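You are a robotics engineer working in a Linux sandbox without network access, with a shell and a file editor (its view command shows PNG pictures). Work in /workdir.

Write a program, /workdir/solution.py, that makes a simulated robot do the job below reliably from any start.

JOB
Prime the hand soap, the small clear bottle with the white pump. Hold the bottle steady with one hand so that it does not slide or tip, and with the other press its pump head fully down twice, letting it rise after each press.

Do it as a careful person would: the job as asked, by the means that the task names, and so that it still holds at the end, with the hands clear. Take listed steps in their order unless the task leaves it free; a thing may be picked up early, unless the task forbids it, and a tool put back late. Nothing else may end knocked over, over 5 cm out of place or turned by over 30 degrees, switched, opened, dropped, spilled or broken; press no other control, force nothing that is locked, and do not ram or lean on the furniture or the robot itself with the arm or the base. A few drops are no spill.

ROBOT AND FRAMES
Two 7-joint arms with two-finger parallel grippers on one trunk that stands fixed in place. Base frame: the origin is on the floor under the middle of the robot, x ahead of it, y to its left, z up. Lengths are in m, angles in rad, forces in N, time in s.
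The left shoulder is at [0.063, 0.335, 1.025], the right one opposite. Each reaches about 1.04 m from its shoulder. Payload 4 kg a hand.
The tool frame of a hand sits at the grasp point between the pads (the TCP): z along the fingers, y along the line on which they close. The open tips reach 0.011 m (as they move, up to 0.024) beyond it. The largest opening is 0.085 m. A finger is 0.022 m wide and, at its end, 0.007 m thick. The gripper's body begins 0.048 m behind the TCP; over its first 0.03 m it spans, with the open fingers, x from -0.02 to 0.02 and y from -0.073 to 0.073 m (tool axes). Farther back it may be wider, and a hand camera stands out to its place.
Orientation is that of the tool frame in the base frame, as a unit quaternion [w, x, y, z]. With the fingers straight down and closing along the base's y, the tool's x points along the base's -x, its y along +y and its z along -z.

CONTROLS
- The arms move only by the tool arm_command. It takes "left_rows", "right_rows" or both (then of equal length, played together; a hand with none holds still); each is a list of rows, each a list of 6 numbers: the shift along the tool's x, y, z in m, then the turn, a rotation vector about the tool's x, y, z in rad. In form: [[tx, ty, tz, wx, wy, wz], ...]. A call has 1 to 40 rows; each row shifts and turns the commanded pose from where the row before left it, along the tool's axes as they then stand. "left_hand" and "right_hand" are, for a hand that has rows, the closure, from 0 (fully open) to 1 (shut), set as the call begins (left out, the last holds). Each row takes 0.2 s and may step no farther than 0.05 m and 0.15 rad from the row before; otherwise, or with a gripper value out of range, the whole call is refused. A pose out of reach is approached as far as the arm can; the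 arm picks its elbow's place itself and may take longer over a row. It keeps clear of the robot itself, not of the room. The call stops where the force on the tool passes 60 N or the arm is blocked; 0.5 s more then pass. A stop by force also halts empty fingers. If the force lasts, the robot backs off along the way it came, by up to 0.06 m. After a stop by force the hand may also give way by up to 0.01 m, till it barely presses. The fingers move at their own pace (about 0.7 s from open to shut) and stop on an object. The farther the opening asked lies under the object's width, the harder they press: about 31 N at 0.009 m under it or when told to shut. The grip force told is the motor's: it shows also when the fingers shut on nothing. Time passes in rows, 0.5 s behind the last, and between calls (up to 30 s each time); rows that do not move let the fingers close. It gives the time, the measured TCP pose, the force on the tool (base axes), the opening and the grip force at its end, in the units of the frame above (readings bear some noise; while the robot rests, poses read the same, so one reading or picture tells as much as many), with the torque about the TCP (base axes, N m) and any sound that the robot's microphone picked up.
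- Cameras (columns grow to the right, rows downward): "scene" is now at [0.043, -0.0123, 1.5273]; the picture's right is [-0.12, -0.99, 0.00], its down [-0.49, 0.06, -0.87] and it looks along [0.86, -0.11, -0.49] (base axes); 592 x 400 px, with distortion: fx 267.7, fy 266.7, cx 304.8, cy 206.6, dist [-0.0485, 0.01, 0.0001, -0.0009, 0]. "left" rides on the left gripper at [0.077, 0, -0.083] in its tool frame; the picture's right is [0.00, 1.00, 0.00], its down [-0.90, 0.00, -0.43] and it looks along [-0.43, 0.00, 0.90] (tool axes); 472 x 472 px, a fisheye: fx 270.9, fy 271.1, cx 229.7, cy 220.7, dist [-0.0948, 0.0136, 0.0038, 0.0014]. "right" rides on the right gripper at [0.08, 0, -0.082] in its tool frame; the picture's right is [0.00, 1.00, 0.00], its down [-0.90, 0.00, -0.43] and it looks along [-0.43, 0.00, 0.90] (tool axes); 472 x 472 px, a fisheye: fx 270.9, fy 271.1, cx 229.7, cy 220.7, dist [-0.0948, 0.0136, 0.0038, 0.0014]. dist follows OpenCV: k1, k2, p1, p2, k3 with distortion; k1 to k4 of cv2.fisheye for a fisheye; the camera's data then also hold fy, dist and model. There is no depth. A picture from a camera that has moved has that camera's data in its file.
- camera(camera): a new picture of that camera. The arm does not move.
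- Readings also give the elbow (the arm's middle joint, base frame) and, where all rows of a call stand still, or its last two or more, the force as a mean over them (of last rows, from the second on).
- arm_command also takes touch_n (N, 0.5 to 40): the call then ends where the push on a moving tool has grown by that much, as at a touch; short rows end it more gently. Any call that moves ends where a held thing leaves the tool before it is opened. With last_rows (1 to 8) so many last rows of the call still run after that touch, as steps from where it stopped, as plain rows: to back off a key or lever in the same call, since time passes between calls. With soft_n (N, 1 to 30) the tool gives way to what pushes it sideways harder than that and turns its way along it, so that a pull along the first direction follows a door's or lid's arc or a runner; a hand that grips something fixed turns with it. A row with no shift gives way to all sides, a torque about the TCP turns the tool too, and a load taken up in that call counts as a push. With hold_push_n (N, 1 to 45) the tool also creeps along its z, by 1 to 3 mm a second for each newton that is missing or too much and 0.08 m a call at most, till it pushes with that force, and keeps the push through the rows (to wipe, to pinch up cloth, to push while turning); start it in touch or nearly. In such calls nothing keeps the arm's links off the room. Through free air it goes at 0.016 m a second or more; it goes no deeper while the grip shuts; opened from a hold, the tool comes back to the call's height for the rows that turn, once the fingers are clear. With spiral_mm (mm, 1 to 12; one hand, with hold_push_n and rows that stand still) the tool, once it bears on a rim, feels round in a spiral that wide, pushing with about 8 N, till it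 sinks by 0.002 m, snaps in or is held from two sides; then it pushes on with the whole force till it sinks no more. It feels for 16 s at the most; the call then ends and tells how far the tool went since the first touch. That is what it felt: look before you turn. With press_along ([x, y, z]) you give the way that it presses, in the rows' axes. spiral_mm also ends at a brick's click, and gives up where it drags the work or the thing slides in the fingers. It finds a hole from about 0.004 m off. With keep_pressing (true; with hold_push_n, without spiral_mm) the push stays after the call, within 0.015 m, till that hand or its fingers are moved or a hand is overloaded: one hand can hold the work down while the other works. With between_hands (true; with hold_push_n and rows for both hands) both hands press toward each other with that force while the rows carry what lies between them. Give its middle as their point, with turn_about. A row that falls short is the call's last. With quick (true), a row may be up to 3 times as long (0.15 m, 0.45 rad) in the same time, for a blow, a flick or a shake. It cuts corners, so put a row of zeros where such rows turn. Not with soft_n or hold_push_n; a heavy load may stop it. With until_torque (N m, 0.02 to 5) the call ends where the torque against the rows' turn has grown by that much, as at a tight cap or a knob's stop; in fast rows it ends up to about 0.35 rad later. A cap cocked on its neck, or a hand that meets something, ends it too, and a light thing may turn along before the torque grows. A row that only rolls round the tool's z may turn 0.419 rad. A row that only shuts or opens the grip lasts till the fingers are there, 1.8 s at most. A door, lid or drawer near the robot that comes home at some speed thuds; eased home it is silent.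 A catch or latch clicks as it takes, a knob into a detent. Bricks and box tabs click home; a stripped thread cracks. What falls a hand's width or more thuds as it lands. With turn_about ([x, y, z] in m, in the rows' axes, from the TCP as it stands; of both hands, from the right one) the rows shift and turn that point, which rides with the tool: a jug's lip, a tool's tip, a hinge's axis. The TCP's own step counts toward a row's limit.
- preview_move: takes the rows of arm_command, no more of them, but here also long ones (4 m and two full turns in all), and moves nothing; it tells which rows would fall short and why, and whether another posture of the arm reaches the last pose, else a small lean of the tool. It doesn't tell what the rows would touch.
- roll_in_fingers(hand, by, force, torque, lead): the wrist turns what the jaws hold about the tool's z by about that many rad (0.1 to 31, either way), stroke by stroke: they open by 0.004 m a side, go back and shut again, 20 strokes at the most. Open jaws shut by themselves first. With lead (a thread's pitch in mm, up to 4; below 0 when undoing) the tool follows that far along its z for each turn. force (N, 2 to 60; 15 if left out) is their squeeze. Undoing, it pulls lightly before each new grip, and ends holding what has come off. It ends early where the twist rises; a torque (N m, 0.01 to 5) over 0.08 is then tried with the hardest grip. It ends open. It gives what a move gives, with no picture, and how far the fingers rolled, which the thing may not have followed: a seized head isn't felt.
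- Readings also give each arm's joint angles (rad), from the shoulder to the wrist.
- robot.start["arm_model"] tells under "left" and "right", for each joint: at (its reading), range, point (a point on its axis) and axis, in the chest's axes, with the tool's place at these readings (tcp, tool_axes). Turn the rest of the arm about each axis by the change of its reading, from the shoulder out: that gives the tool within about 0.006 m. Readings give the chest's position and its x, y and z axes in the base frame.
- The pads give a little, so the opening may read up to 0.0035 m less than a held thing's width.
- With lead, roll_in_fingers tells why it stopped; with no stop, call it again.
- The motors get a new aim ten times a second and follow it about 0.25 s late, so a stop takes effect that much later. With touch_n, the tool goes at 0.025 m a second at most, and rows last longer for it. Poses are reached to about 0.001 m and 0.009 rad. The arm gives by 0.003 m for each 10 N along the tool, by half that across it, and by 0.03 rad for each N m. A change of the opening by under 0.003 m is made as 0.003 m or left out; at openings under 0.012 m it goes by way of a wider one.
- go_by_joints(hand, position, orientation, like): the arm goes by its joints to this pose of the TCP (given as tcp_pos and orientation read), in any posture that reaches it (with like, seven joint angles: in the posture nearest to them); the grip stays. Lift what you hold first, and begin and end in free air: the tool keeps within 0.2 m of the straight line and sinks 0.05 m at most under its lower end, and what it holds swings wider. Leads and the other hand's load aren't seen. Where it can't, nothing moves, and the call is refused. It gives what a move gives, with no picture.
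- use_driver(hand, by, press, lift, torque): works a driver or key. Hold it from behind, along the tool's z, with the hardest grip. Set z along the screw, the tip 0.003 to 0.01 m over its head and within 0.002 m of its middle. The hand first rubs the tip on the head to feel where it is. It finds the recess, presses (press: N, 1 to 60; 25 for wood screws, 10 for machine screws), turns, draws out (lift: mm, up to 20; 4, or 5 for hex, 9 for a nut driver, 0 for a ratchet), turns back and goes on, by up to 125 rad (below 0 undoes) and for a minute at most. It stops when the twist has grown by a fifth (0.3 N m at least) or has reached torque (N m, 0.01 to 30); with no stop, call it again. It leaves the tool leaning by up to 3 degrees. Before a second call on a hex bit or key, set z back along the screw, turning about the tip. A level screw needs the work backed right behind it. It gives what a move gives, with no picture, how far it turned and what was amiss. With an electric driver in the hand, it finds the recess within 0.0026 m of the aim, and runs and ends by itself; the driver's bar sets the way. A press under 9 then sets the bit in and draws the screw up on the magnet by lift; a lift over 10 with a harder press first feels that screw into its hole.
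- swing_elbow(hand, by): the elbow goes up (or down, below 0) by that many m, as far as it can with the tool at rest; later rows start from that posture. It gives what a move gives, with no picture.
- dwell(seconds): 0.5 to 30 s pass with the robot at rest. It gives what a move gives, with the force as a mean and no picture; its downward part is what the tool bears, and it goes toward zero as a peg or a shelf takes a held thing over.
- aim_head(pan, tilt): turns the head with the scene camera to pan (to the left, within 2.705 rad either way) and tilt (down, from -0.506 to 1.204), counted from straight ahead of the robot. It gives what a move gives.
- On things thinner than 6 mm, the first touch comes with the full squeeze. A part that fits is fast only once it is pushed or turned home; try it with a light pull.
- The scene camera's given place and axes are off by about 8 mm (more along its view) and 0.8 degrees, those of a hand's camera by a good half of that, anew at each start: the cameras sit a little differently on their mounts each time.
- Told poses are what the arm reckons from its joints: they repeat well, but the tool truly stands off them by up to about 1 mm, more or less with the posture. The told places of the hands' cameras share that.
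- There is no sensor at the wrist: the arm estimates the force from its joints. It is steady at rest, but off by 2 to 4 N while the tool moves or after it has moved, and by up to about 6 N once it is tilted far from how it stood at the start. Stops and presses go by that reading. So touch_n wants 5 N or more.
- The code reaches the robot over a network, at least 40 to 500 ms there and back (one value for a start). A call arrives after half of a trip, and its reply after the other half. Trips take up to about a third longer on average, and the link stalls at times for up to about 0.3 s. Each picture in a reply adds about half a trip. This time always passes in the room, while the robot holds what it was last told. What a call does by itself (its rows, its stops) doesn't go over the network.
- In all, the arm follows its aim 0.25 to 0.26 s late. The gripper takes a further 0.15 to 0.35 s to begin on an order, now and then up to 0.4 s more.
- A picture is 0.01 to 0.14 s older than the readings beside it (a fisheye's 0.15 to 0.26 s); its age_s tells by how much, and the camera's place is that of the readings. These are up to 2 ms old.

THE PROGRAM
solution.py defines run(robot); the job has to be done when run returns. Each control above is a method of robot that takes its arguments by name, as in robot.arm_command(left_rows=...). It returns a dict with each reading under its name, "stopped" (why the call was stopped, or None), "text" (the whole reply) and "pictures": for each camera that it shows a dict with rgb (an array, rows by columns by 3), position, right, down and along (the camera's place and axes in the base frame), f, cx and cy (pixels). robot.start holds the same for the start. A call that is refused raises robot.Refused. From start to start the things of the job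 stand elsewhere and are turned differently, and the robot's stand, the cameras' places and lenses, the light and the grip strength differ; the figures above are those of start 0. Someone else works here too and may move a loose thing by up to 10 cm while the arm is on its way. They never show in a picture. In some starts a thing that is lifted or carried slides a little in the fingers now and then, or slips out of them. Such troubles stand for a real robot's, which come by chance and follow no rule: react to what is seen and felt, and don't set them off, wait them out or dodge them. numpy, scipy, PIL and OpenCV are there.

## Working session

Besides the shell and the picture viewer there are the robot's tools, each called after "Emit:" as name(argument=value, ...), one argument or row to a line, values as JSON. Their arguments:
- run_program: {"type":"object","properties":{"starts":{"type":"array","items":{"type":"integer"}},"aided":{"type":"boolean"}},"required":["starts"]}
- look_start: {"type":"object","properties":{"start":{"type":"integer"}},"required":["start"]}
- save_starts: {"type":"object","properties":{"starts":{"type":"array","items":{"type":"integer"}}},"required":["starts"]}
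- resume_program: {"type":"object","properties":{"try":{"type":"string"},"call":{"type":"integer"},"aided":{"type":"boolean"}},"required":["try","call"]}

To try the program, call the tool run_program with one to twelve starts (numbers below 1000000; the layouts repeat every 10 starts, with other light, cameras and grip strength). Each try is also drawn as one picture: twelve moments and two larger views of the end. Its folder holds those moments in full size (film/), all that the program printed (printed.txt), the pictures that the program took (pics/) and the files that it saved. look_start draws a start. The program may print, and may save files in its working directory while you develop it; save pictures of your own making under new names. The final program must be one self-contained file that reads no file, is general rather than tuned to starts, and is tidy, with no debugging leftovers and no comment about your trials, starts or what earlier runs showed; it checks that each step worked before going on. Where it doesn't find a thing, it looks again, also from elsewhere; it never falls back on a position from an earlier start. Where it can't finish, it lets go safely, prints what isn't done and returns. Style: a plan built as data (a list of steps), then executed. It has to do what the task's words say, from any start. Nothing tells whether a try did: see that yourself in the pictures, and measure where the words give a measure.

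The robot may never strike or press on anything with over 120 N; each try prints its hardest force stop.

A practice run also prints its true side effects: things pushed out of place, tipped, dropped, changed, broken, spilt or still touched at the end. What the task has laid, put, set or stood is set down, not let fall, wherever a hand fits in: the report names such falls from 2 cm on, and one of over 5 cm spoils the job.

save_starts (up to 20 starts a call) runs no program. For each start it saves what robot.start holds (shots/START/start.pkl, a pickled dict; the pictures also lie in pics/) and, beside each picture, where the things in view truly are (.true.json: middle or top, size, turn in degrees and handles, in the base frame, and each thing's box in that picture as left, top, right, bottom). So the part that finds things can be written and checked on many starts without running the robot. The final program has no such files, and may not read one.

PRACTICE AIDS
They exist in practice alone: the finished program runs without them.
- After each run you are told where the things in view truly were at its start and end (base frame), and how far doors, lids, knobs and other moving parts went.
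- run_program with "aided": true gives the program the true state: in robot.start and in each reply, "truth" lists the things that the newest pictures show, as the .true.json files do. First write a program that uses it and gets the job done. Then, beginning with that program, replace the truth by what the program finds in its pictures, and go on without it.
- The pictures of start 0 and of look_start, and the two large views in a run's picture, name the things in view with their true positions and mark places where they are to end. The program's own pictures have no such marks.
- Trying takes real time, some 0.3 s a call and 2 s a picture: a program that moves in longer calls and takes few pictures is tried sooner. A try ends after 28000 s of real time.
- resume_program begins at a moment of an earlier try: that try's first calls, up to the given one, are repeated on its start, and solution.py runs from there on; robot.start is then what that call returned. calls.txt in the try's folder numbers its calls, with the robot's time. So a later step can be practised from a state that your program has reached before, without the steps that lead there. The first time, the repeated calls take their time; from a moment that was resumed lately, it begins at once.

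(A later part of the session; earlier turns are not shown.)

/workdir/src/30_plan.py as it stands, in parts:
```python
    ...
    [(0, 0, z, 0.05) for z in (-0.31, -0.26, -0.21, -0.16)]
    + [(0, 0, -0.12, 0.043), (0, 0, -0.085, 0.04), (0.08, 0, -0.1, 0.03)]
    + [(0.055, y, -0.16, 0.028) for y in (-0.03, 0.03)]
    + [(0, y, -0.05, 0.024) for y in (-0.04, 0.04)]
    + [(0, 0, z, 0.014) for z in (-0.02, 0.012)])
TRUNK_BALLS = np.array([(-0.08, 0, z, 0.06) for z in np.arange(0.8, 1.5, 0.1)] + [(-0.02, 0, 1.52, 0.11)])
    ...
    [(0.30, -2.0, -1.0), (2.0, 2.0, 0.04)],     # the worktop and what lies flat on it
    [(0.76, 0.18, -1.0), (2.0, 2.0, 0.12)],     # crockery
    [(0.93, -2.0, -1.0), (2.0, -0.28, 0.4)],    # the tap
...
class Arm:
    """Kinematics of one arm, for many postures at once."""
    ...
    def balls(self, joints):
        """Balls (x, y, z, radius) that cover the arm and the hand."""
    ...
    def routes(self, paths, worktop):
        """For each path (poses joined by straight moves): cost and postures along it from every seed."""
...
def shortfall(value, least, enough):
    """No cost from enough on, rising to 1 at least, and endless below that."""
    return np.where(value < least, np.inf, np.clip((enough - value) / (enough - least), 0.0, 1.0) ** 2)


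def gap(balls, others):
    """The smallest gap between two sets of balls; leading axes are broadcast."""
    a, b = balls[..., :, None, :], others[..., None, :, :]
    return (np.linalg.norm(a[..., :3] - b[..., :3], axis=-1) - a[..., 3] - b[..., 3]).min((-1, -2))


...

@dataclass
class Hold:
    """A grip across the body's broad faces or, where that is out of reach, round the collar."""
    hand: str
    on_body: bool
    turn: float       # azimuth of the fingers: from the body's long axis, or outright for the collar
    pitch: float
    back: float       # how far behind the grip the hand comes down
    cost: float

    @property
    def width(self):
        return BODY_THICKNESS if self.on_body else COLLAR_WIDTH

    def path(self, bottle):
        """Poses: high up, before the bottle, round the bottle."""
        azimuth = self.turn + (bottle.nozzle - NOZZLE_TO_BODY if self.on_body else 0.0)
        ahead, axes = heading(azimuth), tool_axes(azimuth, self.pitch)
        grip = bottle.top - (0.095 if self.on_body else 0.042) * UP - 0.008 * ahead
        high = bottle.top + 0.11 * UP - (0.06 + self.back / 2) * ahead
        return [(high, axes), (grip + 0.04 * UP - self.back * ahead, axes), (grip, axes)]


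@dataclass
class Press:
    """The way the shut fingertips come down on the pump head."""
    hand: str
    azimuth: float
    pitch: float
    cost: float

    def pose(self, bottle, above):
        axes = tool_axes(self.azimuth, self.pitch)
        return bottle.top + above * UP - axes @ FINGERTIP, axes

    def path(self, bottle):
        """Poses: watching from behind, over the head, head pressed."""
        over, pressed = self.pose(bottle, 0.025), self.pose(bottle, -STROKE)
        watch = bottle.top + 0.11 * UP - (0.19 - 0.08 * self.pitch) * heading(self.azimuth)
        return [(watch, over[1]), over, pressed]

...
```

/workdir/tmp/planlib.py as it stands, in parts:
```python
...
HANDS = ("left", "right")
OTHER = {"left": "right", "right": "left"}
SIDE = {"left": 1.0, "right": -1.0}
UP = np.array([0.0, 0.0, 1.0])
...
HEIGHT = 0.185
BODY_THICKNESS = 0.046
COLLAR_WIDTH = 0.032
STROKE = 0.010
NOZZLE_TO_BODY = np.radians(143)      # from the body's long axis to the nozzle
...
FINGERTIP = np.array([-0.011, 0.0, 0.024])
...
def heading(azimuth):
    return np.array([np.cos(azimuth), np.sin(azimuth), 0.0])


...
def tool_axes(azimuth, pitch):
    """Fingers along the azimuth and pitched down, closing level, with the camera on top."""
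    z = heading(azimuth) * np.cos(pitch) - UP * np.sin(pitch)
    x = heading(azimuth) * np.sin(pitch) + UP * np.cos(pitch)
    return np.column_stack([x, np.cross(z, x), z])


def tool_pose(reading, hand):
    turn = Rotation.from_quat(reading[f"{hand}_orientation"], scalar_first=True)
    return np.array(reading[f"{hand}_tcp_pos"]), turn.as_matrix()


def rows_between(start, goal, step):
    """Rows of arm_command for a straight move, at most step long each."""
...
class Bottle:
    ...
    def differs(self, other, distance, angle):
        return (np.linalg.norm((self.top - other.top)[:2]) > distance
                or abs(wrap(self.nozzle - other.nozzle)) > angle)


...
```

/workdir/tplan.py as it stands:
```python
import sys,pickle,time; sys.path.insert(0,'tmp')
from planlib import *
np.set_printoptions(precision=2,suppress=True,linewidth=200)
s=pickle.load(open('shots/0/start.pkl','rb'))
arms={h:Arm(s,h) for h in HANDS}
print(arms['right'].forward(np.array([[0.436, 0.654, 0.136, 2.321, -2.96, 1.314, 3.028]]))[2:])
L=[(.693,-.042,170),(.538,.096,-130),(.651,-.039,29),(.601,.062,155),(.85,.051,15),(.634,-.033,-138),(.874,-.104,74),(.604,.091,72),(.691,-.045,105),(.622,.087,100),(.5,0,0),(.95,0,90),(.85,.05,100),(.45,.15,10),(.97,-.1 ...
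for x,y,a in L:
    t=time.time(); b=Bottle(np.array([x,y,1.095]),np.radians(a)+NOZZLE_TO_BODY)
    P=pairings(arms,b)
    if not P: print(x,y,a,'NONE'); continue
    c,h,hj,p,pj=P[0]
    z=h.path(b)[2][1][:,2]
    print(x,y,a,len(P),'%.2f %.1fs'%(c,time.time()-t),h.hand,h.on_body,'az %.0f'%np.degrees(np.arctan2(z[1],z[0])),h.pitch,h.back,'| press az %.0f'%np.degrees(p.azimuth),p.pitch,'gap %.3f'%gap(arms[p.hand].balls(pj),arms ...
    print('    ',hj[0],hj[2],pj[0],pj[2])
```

View /workdir/tmp/a.png

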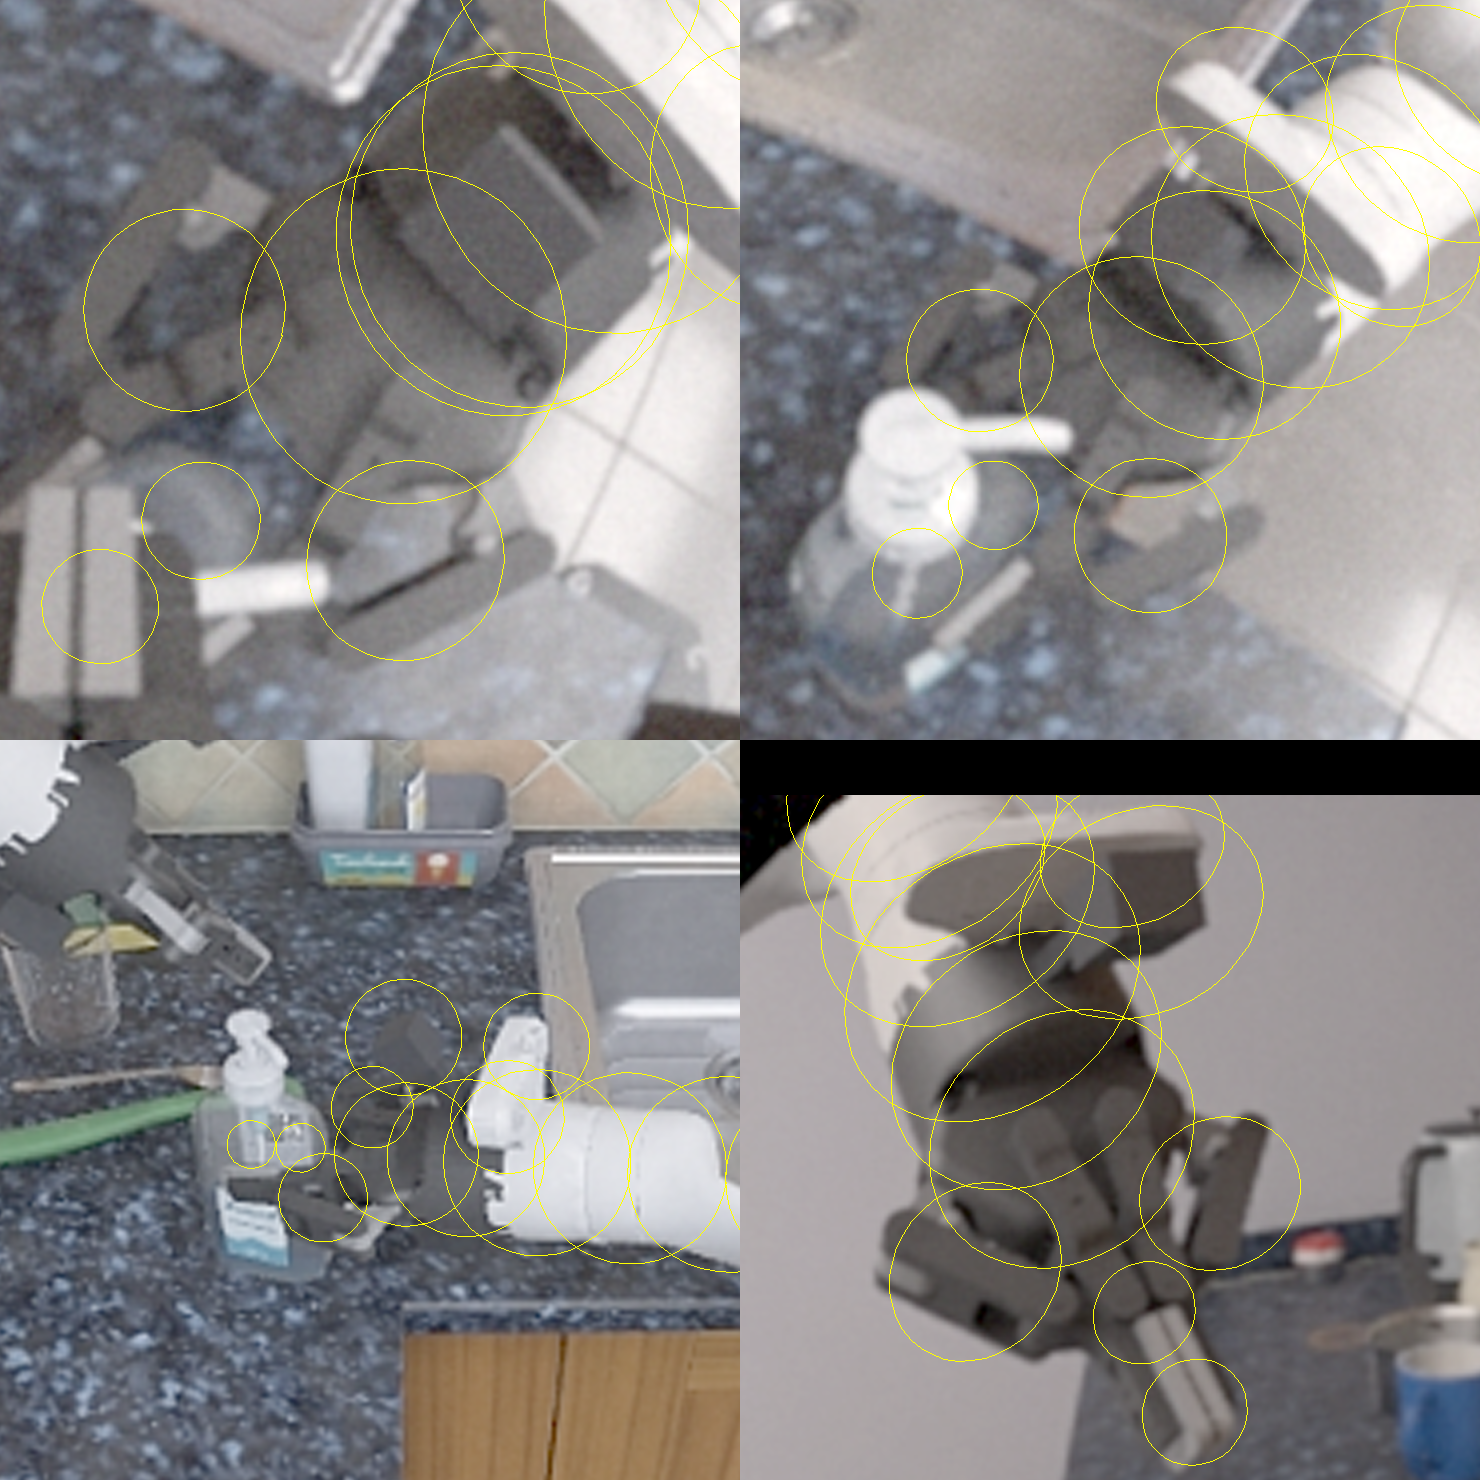

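```bash
cd /workdir; python3 - <<'EOF'
s=open('src/30_plan.py').read()
s=s.replace("(0.08, 0, -0.1, 0.03)]","(0.083, 0, -0.097, 0.025)]")
s=s.replace("    + [(0, y, -0.05, 0.024) for y in (-0.04, 0.04)]\n","    + [(0, side * y, z, 0.018) for side in (-1, 1) for y, z in ((0.03, -0.035), (0.053, -0.062))]\n")
s=s.replace("(0.76, 0.18, -1.0), (2.0, 2.0, 0.12)","(0.79, 0.20, -1.0), (2.0, 2.0, 0.11)")
a=s.index('@dataclass\nclass Hold')
s=s[:a]+'''@dataclass
class Hold:
    """A grip across the body's broad faces or, where that is out of reach, round the collar."""
    hand: str
    on_body: bool
    turn: float       # azimuth of the fingers: from the body's long axis, or outright for the collar
    pitch: float
    back: float       # how far behind the grip the hand comes down
    cost: float

    @property
    def width(self):
        return BODY_THICKNESS if self.on_body else COLLAR_WIDTH

    def path(self, bottle):
        """Poses: high up, before the bottle, round the bottle."""
        azimuth = self.turn + (bottle.nozzle - NOZZLE_TO_BODY if self.on_body else 0.0)
        ahead, axes = heading(azimuth), tool_axes(azimuth, self.pitch)
        grip = bottle.top - (0.098 if self.on_body else 0.04) * UP - 0.008 * ahead
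        high = bottle.top + 0.11 * UP - (0.06 + self.back / 2) * ahead
        return [(high, axes), (grip + 0.04 * UP - self.back * ahead, axes), (grip, axes)]


@dataclass
class Press:
    """The way the shut fingertips come down on the pump head."""
    hand: str
    azimuth: float
    pitch: float
    back: float       # how far behind the pump the hand waits and watches
    cost: float

    def pose(self, bottle, above):
        axes = tool_axes(self.azimuth, self.pitch)
        return bottle.top + above * UP - axes @ FINGERTIP, axes

    def path(self, bottle):
        """Poses: watching from behind, over the head, head pressed."""
        over, pressed = self.pose(bottle, 0.025), self.pose(bottle, -STROKE)
        watch = bottle.top + 0.11 * UP - self.back * heading(self.azimuth)
        return [(watch, over[1]), over, pressed]


def workable(arm, ways, bottle):
    """(cost, way, postures along it) for the ways that this arm can go."""
    costs, postures = arm.routes([way.path(bottle) for way in ways], bottle.top[2] - HEIGHT)
    return [(cost.min() + way.cost, way, joints[cost.argmin()])
            for way, cost, joints in zip(ways, costs, postures) if np.isfinite(cost.min())]


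def pairings(arms, bottle):
    """Workable (cost, hold, its postures, press, its postures), the best first."""
    outward = {hand: np.arctan2(*(bottle.top - arms[hand].points[1])[1::-1]) for hand in HANDS}
    turns = np.linspace(-0.9, 0.9, 9)
    found = []
    for hand, other in OTHER.items():
        holds = [Hold(hand, True, end + skew, pitch, back, 8 * abs(skew) + 3 * abs(pitch - 0.2) + 8 * (0.11 - back))
                 for end in (0.0, np.pi) for skew in (0.0, -0.08, 0.08)
                 for pitch in (0.12, 0.2, 0.33) for back in (0.11, 0.08, 0.05)]
        holds += [Hold(hand, False, outward[hand] + turn, 0.1, 0.09, 4.0) for turn in turns]
        presses = [Press(other, outward[other] + turn, pitch, back, 0.5 * (0.9 - pitch) + 0.3 * abs(turn) + 2 * back)
                   for turn in turns for pitch in (0.25, 0.45, 0.65, 0.9) for back in (0.19 - 0.08 * pitch, 0.22)]
        presses = [(*item, arms[other].balls(item[2])) for item in workable(arms[other], presses, bottle)]
        for hold_cost, hold, hold_joints in workable(arms[hand], holds, bottle):
            hold_balls = arms[hand].balls(hold_joints)
            for press_cost, press, press_joints, press_balls in presses:
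                room = (shortfall(gap(hold_balls, press_balls[0]).min(), 0.035, 0.08)
                        + shortfall(gap(press_balls, hold_balls[-1]).min(), 0.014, 0.04))
                found.append((hold_cost + press_cost + room, hold, hold_joints, press, press_joints))
    return sorted((item for item in found if np.isfinite(item[0])), key=lambda item: item[0])


'''
open('src/30_plan.py','w').write(s)
EOF
cat src/10_head.py src/30_plan.py > tmp/planlib.py; sed -i "s/p.pitch,'gap/p.pitch,'%.2f'%p.back,'gap/" tplan.py; python3 tplan.py
cat src/10_head.py src/30_plan.py > solution.py; cat >> solution.py <<'EOF'
import pickle
def run(robot):
    np.set_printoptions(precision=4,suppress=True,linewidth=200)
    s=robot.start; st={'r':s}; shots=[('start',c,p,s['truth']) for c,p in s['pictures'].items()]; aim={}
    def truth(r): return {x['name']:x for x in r['truth']}
    def true_bottle(r):
        b=truth(r)['hand soap bottle']
        return Bottle(np.array(b['centre'])+[0,0,0.105],np.radians(b['yaw'])+NOZZLE_TO_BODY)
    arms={h:Arm(s,h) for h in HANDS}
    def jump(h,pose,like):
        st['r']=robot.go_by_joints(hand=h,position=pose[0].tolist(),orientation=Rotation.from_matrix(pose[1]).as_quat(scalar_first=True).tolist(),like=list(map(float,like)))
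        aim[h]=pose
        print('jump',h,st['r']['stopped'],st['r'][h+'_joint angles'],np.abs(st['r'][h+'_joint angles']-like).max())
    def move(h,pose,step=0.03,**kw):
        st['r']=robot.arm_command(**{h+'_rows':rows_between(aim[h],pose,step)+[[0]*6]*2},**kw); aim[h]=pose
        r=st['r']; print('move',h,r['stopped'],np.array(r[h+'_tcp_pos'])-pose[0],r[h+'_joint angles'],r[h+'_contact_force'])
    def look(tag,*cams):
        for c in cams:
            r=robot.camera(camera=c); shots.append((tag,c,r['pictures'][c],r['truth']))
        print(tag,st['r']['t'],[(x['centre'],x.get('yaw'),x.get('now')) for x in r['truth'] if 'soap' in x['name']])
        return true_bottle(r)
    for h in HANDS:
        pose=(np.array([0.40,0.26*SIDE[h],1.25]),tool_axes(-0.6*SIDE[h],0.65))
        c,j=arms[h].routes([[pose]],0.91)
        jump(h,pose,j[0,c[0].argmin(),0])
    robot.aim_head(pan=0,tilt=0.7)
    bottle=look('survey','left','right','scene')
    c,hold,hj,press,pj=pairings(arms,bottle)[0]
    print(hold,press)
    H,P=hold.hand,press.hand
    try:
        jump(H,hold.path(bottle)[0],hj[0]); jump(P,press.path(bottle)[0],pj[0])
        st['r']=robot.arm_command(**{P+'_rows':[[0]*6]*4,P+'_hand':1.0})
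        if look('high',H,P).differs(bottle,0.005,0.1): print('MOVED'); return
        move(H,hold.path(bottle)[1])
        if look('before',H,P).differs(bottle,0.005,0.1): print('MOVED'); return
        move(H,hold.path(bottle)[2],0.015)
        if look('round',H,P).differs(bottle,0.005,0.1): print('MOVED'); return
        r=st['r']=robot.arm_command(**{H+'_rows':[[0]*6]*5,H+'_hand':1-(hold.width-0.007)/0.085})
        print(r[H+'_gripper_width'],r[H+'_gripper_force'],r[H+'_mean force'])
        look('held',H,P)
        move(P,press.pose(bottle,0.025))
        for d in (0.004,-0.012,-0.016,-0.020,-0.024):
            move(P,press.pose(bottle,d),0.005); r=st['r']; p,A=tool_pose(r,P)
            print('   ',(p+A@FINGERTIP-bottle.top)*1000,r[P+'_mean force'],truth(r).get('hand soap pump',{}).get('now'))
            if d==0.004: f0=r[P+'_mean force'][2]
            if r[P+'_mean force'][2]-f0>18: break
        look('down',H)
        move(P,press.pose(bottle,0.025),0.01); look('up',H)
        move(P,press.path(bottle)[0])
        st['r']=robot.arm_command(**{H+'_rows':[[0]*6]*4,H+'_hand':0.0})
        move(H,hold.path(bottle)[1]); move(H,hold.path(bottle)[0]); look('end',H,P)
    finally:
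        pickle.dump(shots,open('shots.pkl','wb'))
EOF
```

```text
(array([[ 0.62, -0.08,  1.02]]), array([[[ 0.09,  0.48,  0.87],
        [ 0.05, -0.88,  0.47],
        [ 0.99, -0.  , -0.1 ]]]))
0.693 -0.042 170 1145 0.87 5.2s left True az -10 0.2 0.11 | press az 76 0.65 0.14 gap 0.031
     [ 0.1   0.53 -1.22  1.85 -1.12 -1.27  1.19] [ 0.23  1.01 -0.9   1.81 -0.63 -1.36  0.9 ] [ 0.04  0.61  0.43  0.93 -1.17  1.67  1.55] [ 0.26  0.69  0.4   1.08 -1.19  1.37  1.62]
0.538 0.096 -130 1311 1.13 4.5s right True az 50 0.2 0.05 | press az -52 0.9 0.12 gap 0.039
     [-0.77  0.43 -1.64  2.14 -0.25 -0.37  0.66] [-0.11  1.   -1.07  2.21 -0.02 -1.    0.86] [-1.52  0.3  -1.84  1.6  -0.12  1.08  0.69] [-0.71  0.39 -1.27  1.68  0.1   0.73  0.45]
0.651 -0.039 29 1249 1.16 4.8s right True az 29 0.2 0.05 | press az -71 0.9 0.12 gap 0.038
     [-0.85  0.33 -1.51  2.12 -0.46 -0.47  0.72] [-0.26  0.97 -1.02  2.17 -0.14 -1.1   0.84] [-0.07  0.49 -0.43  0.96 -0.35  1.33  0.98] [ 0.15  0.65 -0.4   0.99 -0.28  1.08  0.9 ]
0.601 0.062 155 607 2.14 4.5s left True az -25 0.33 0.05 | press az 88 0.65 0.14 gap 0.035
     [-1.55  0.21 -2.17  2.13  2.1   0.28 -2.01] [-0.26  0.83 -1.09  2.29  2.71  1.1  -2.29] [-0.02  0.53 -0.07  1.02  2.26 -1.52 -1.63] [ 0.19  0.62 -0.1   1.19  2.24 -1.18 -1.57]
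0.85 0.051 15 385 1.39 4.5s right True az 15 0.12 0.11 | press az -58 0.45 0.15 gap 0.028
     [ 0.02  0.71 -1.02  1.58 -0.81 -0.91  1.21] [ 0.14  1.18 -0.87  1.36 -0.36 -0.95  1.  ] [-0.12  0.66  0.08  0.97  1.98 -1.22 -1.68] [ 0.07  0.88  0.07  0.85  1.95 -0.99 -1.67]
0.634 -0.033 -138 1546 0.93 4.4s right True az 42 0.2 0.08 | press az -59 0.9 0.12 gap 0.038
     [-1.11  0.44 -1.59  2.11  0.56 -0.27 -0.05] [-0.33  0.88 -0.85  2.15  0.3  -0.85  0.51] [-0.27  0.35 -0.77  1.24 -0.15  1.09  0.65] [ 0.03  0.57 -0.66  1.21  0.03  0.86  0.51]
0.874 -0.104 74 264 2.14 4.2s right True az 69 0.12 0.11 | press az -28 0.45 0.15 gap 0.050
     [-0.19  1.09  0.31  0.42 -1.72  1.54  1.48] [-0.03  1.32  0.28  0.57 -1.78  1.37  1.85] [-0.14  0.77 -1.31  1.31 -1.57 -0.72  2.18] [ 0.13  1.1  -1.19  0.88 -1.48 -0.65  2.36]
0.604 0.091 72 2983 0.26 4.6s right True az 72 0.2 0.11 | press az -24 0.9 0.12 gap 0.036
     [-0.61  0.53 -0.99  1.72  1.89 -0.73 -1.17] [-0.26  1.01 -0.89  1.77  1.32 -0.5  -0.25] [-0.58 -0.09 -0.87  1.61 -0.17  0.92  0.17] [-0.17  0.3  -0.76  1.6   0.42  0.68 -0.32]
0.691 -0.045 105 1986 0.24 4.4s left True az -75 0.2 0.11 | press az 25 0.9 0.12 gap 0.038
     [-0.45  0.69 -0.73  1.34  2.09 -0.99 -1.36] [-0.26  1.08 -0.78  1.42  1.93 -0.66 -0.86] [-0.17  0.23 -0.77  1.37  0.28  0.94 -0.18] [ 0.06  0.53 -0.63  1.26  0.5   0.8  -0.32]
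0.622 0.087 100 4106 0.24 4.6s left True az -80 0.2 0.11 | press az 37 0.9 0.12 gap 0.047
     [-0.76  0.69 -0.78  1.36  2.2  -1.31 -1.33] [-0.56  1.02 -0.78  1.6   2.12 -0.89 -0.86] [-0.22  0.6  -1.61  1.34  1.    1.23 -0.63] [ 0.04  0.82 -1.38  1.22  1.2   1.12 -0.66]
0.5 0 0 1384 1.32 4.5s right True az 0 0.2 0.08 | press az -89 0.9 0.12 gap 0.031
     [ 0.82  0.24 -0.77  1.97 -1.6  -1.56  0.99] [ 0.81  0.75 -0.55  2.16 -1.2  -1.6   0.42] [-0.66  0.65 -1.49  1.19  0.14  1.41  0.91] [-0.41  0.7  -1.36  1.39  0.23  1.06  0.79]
0.95 0 90 14 5.81 4.0s right False az 46 0.1 0.09 | press az -34 0.25 0.17 gap 0.018
     [ 0.01  0.81 -0.1   1.03  1.5  -0.72 -1.29] [ 0.12  1.16 -0.09  0.77  1.35 -0.66 -1.12] [ 0.4   0.53  0.42  1.42 -1.83  0.61  1.8 ] [ 0.4   0.96  0.42  0.94 -1.89  0.51  1.68]
0.85 0.05 100 186 5.11 4.1s right False az 65 0.1 0.09 | press az -20 0.65 0.14 gap 0.019
     [-0.03  0.83 -0.1   0.99  1.63 -1.07 -1.35] [ 0.09  1.11 -0.13  0.89  1.51 -0.94 -1.12] [-0.03  0.4  -0.57  1.31  0.45  0.6  -0.31] [ 0.13  0.74 -0.45  1.03  0.57  0.53 -0.34]
0.45 0.15 10 885 1.82 4.1s right True az 10 0.2 0.08 | press az -77 0.9 0.12 gap 0.030
     [ 1.04  0.44 -0.76  1.74 -1.49 -1.63  1.07] [ 0.99  0.84 -0.58  1.89 -1.18 -1.59  0.61] [-1.38  0.58 -1.79  1.47  0.01  1.41  1.01] [-1.08  0.55 -1.61  1.73  0.03  0.99  0.93]
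0.97 -0.15 0 3 7.29 3.9s left False az -41 0.1 0.09 | press az 37 0.25 0.22 gap 0.018
     [ 0.42  0.88  0.22  0.88 -1.87  0.47  1.76] [ 0.44  1.36  0.41  0.31 -1.89  0.4   1.52] [ 0.03  0.57  0.5   1.38 -1.72  1.09  1.79] [ 0.14  1.    0.46  0.85 -1.82  0.84  1.64]
```

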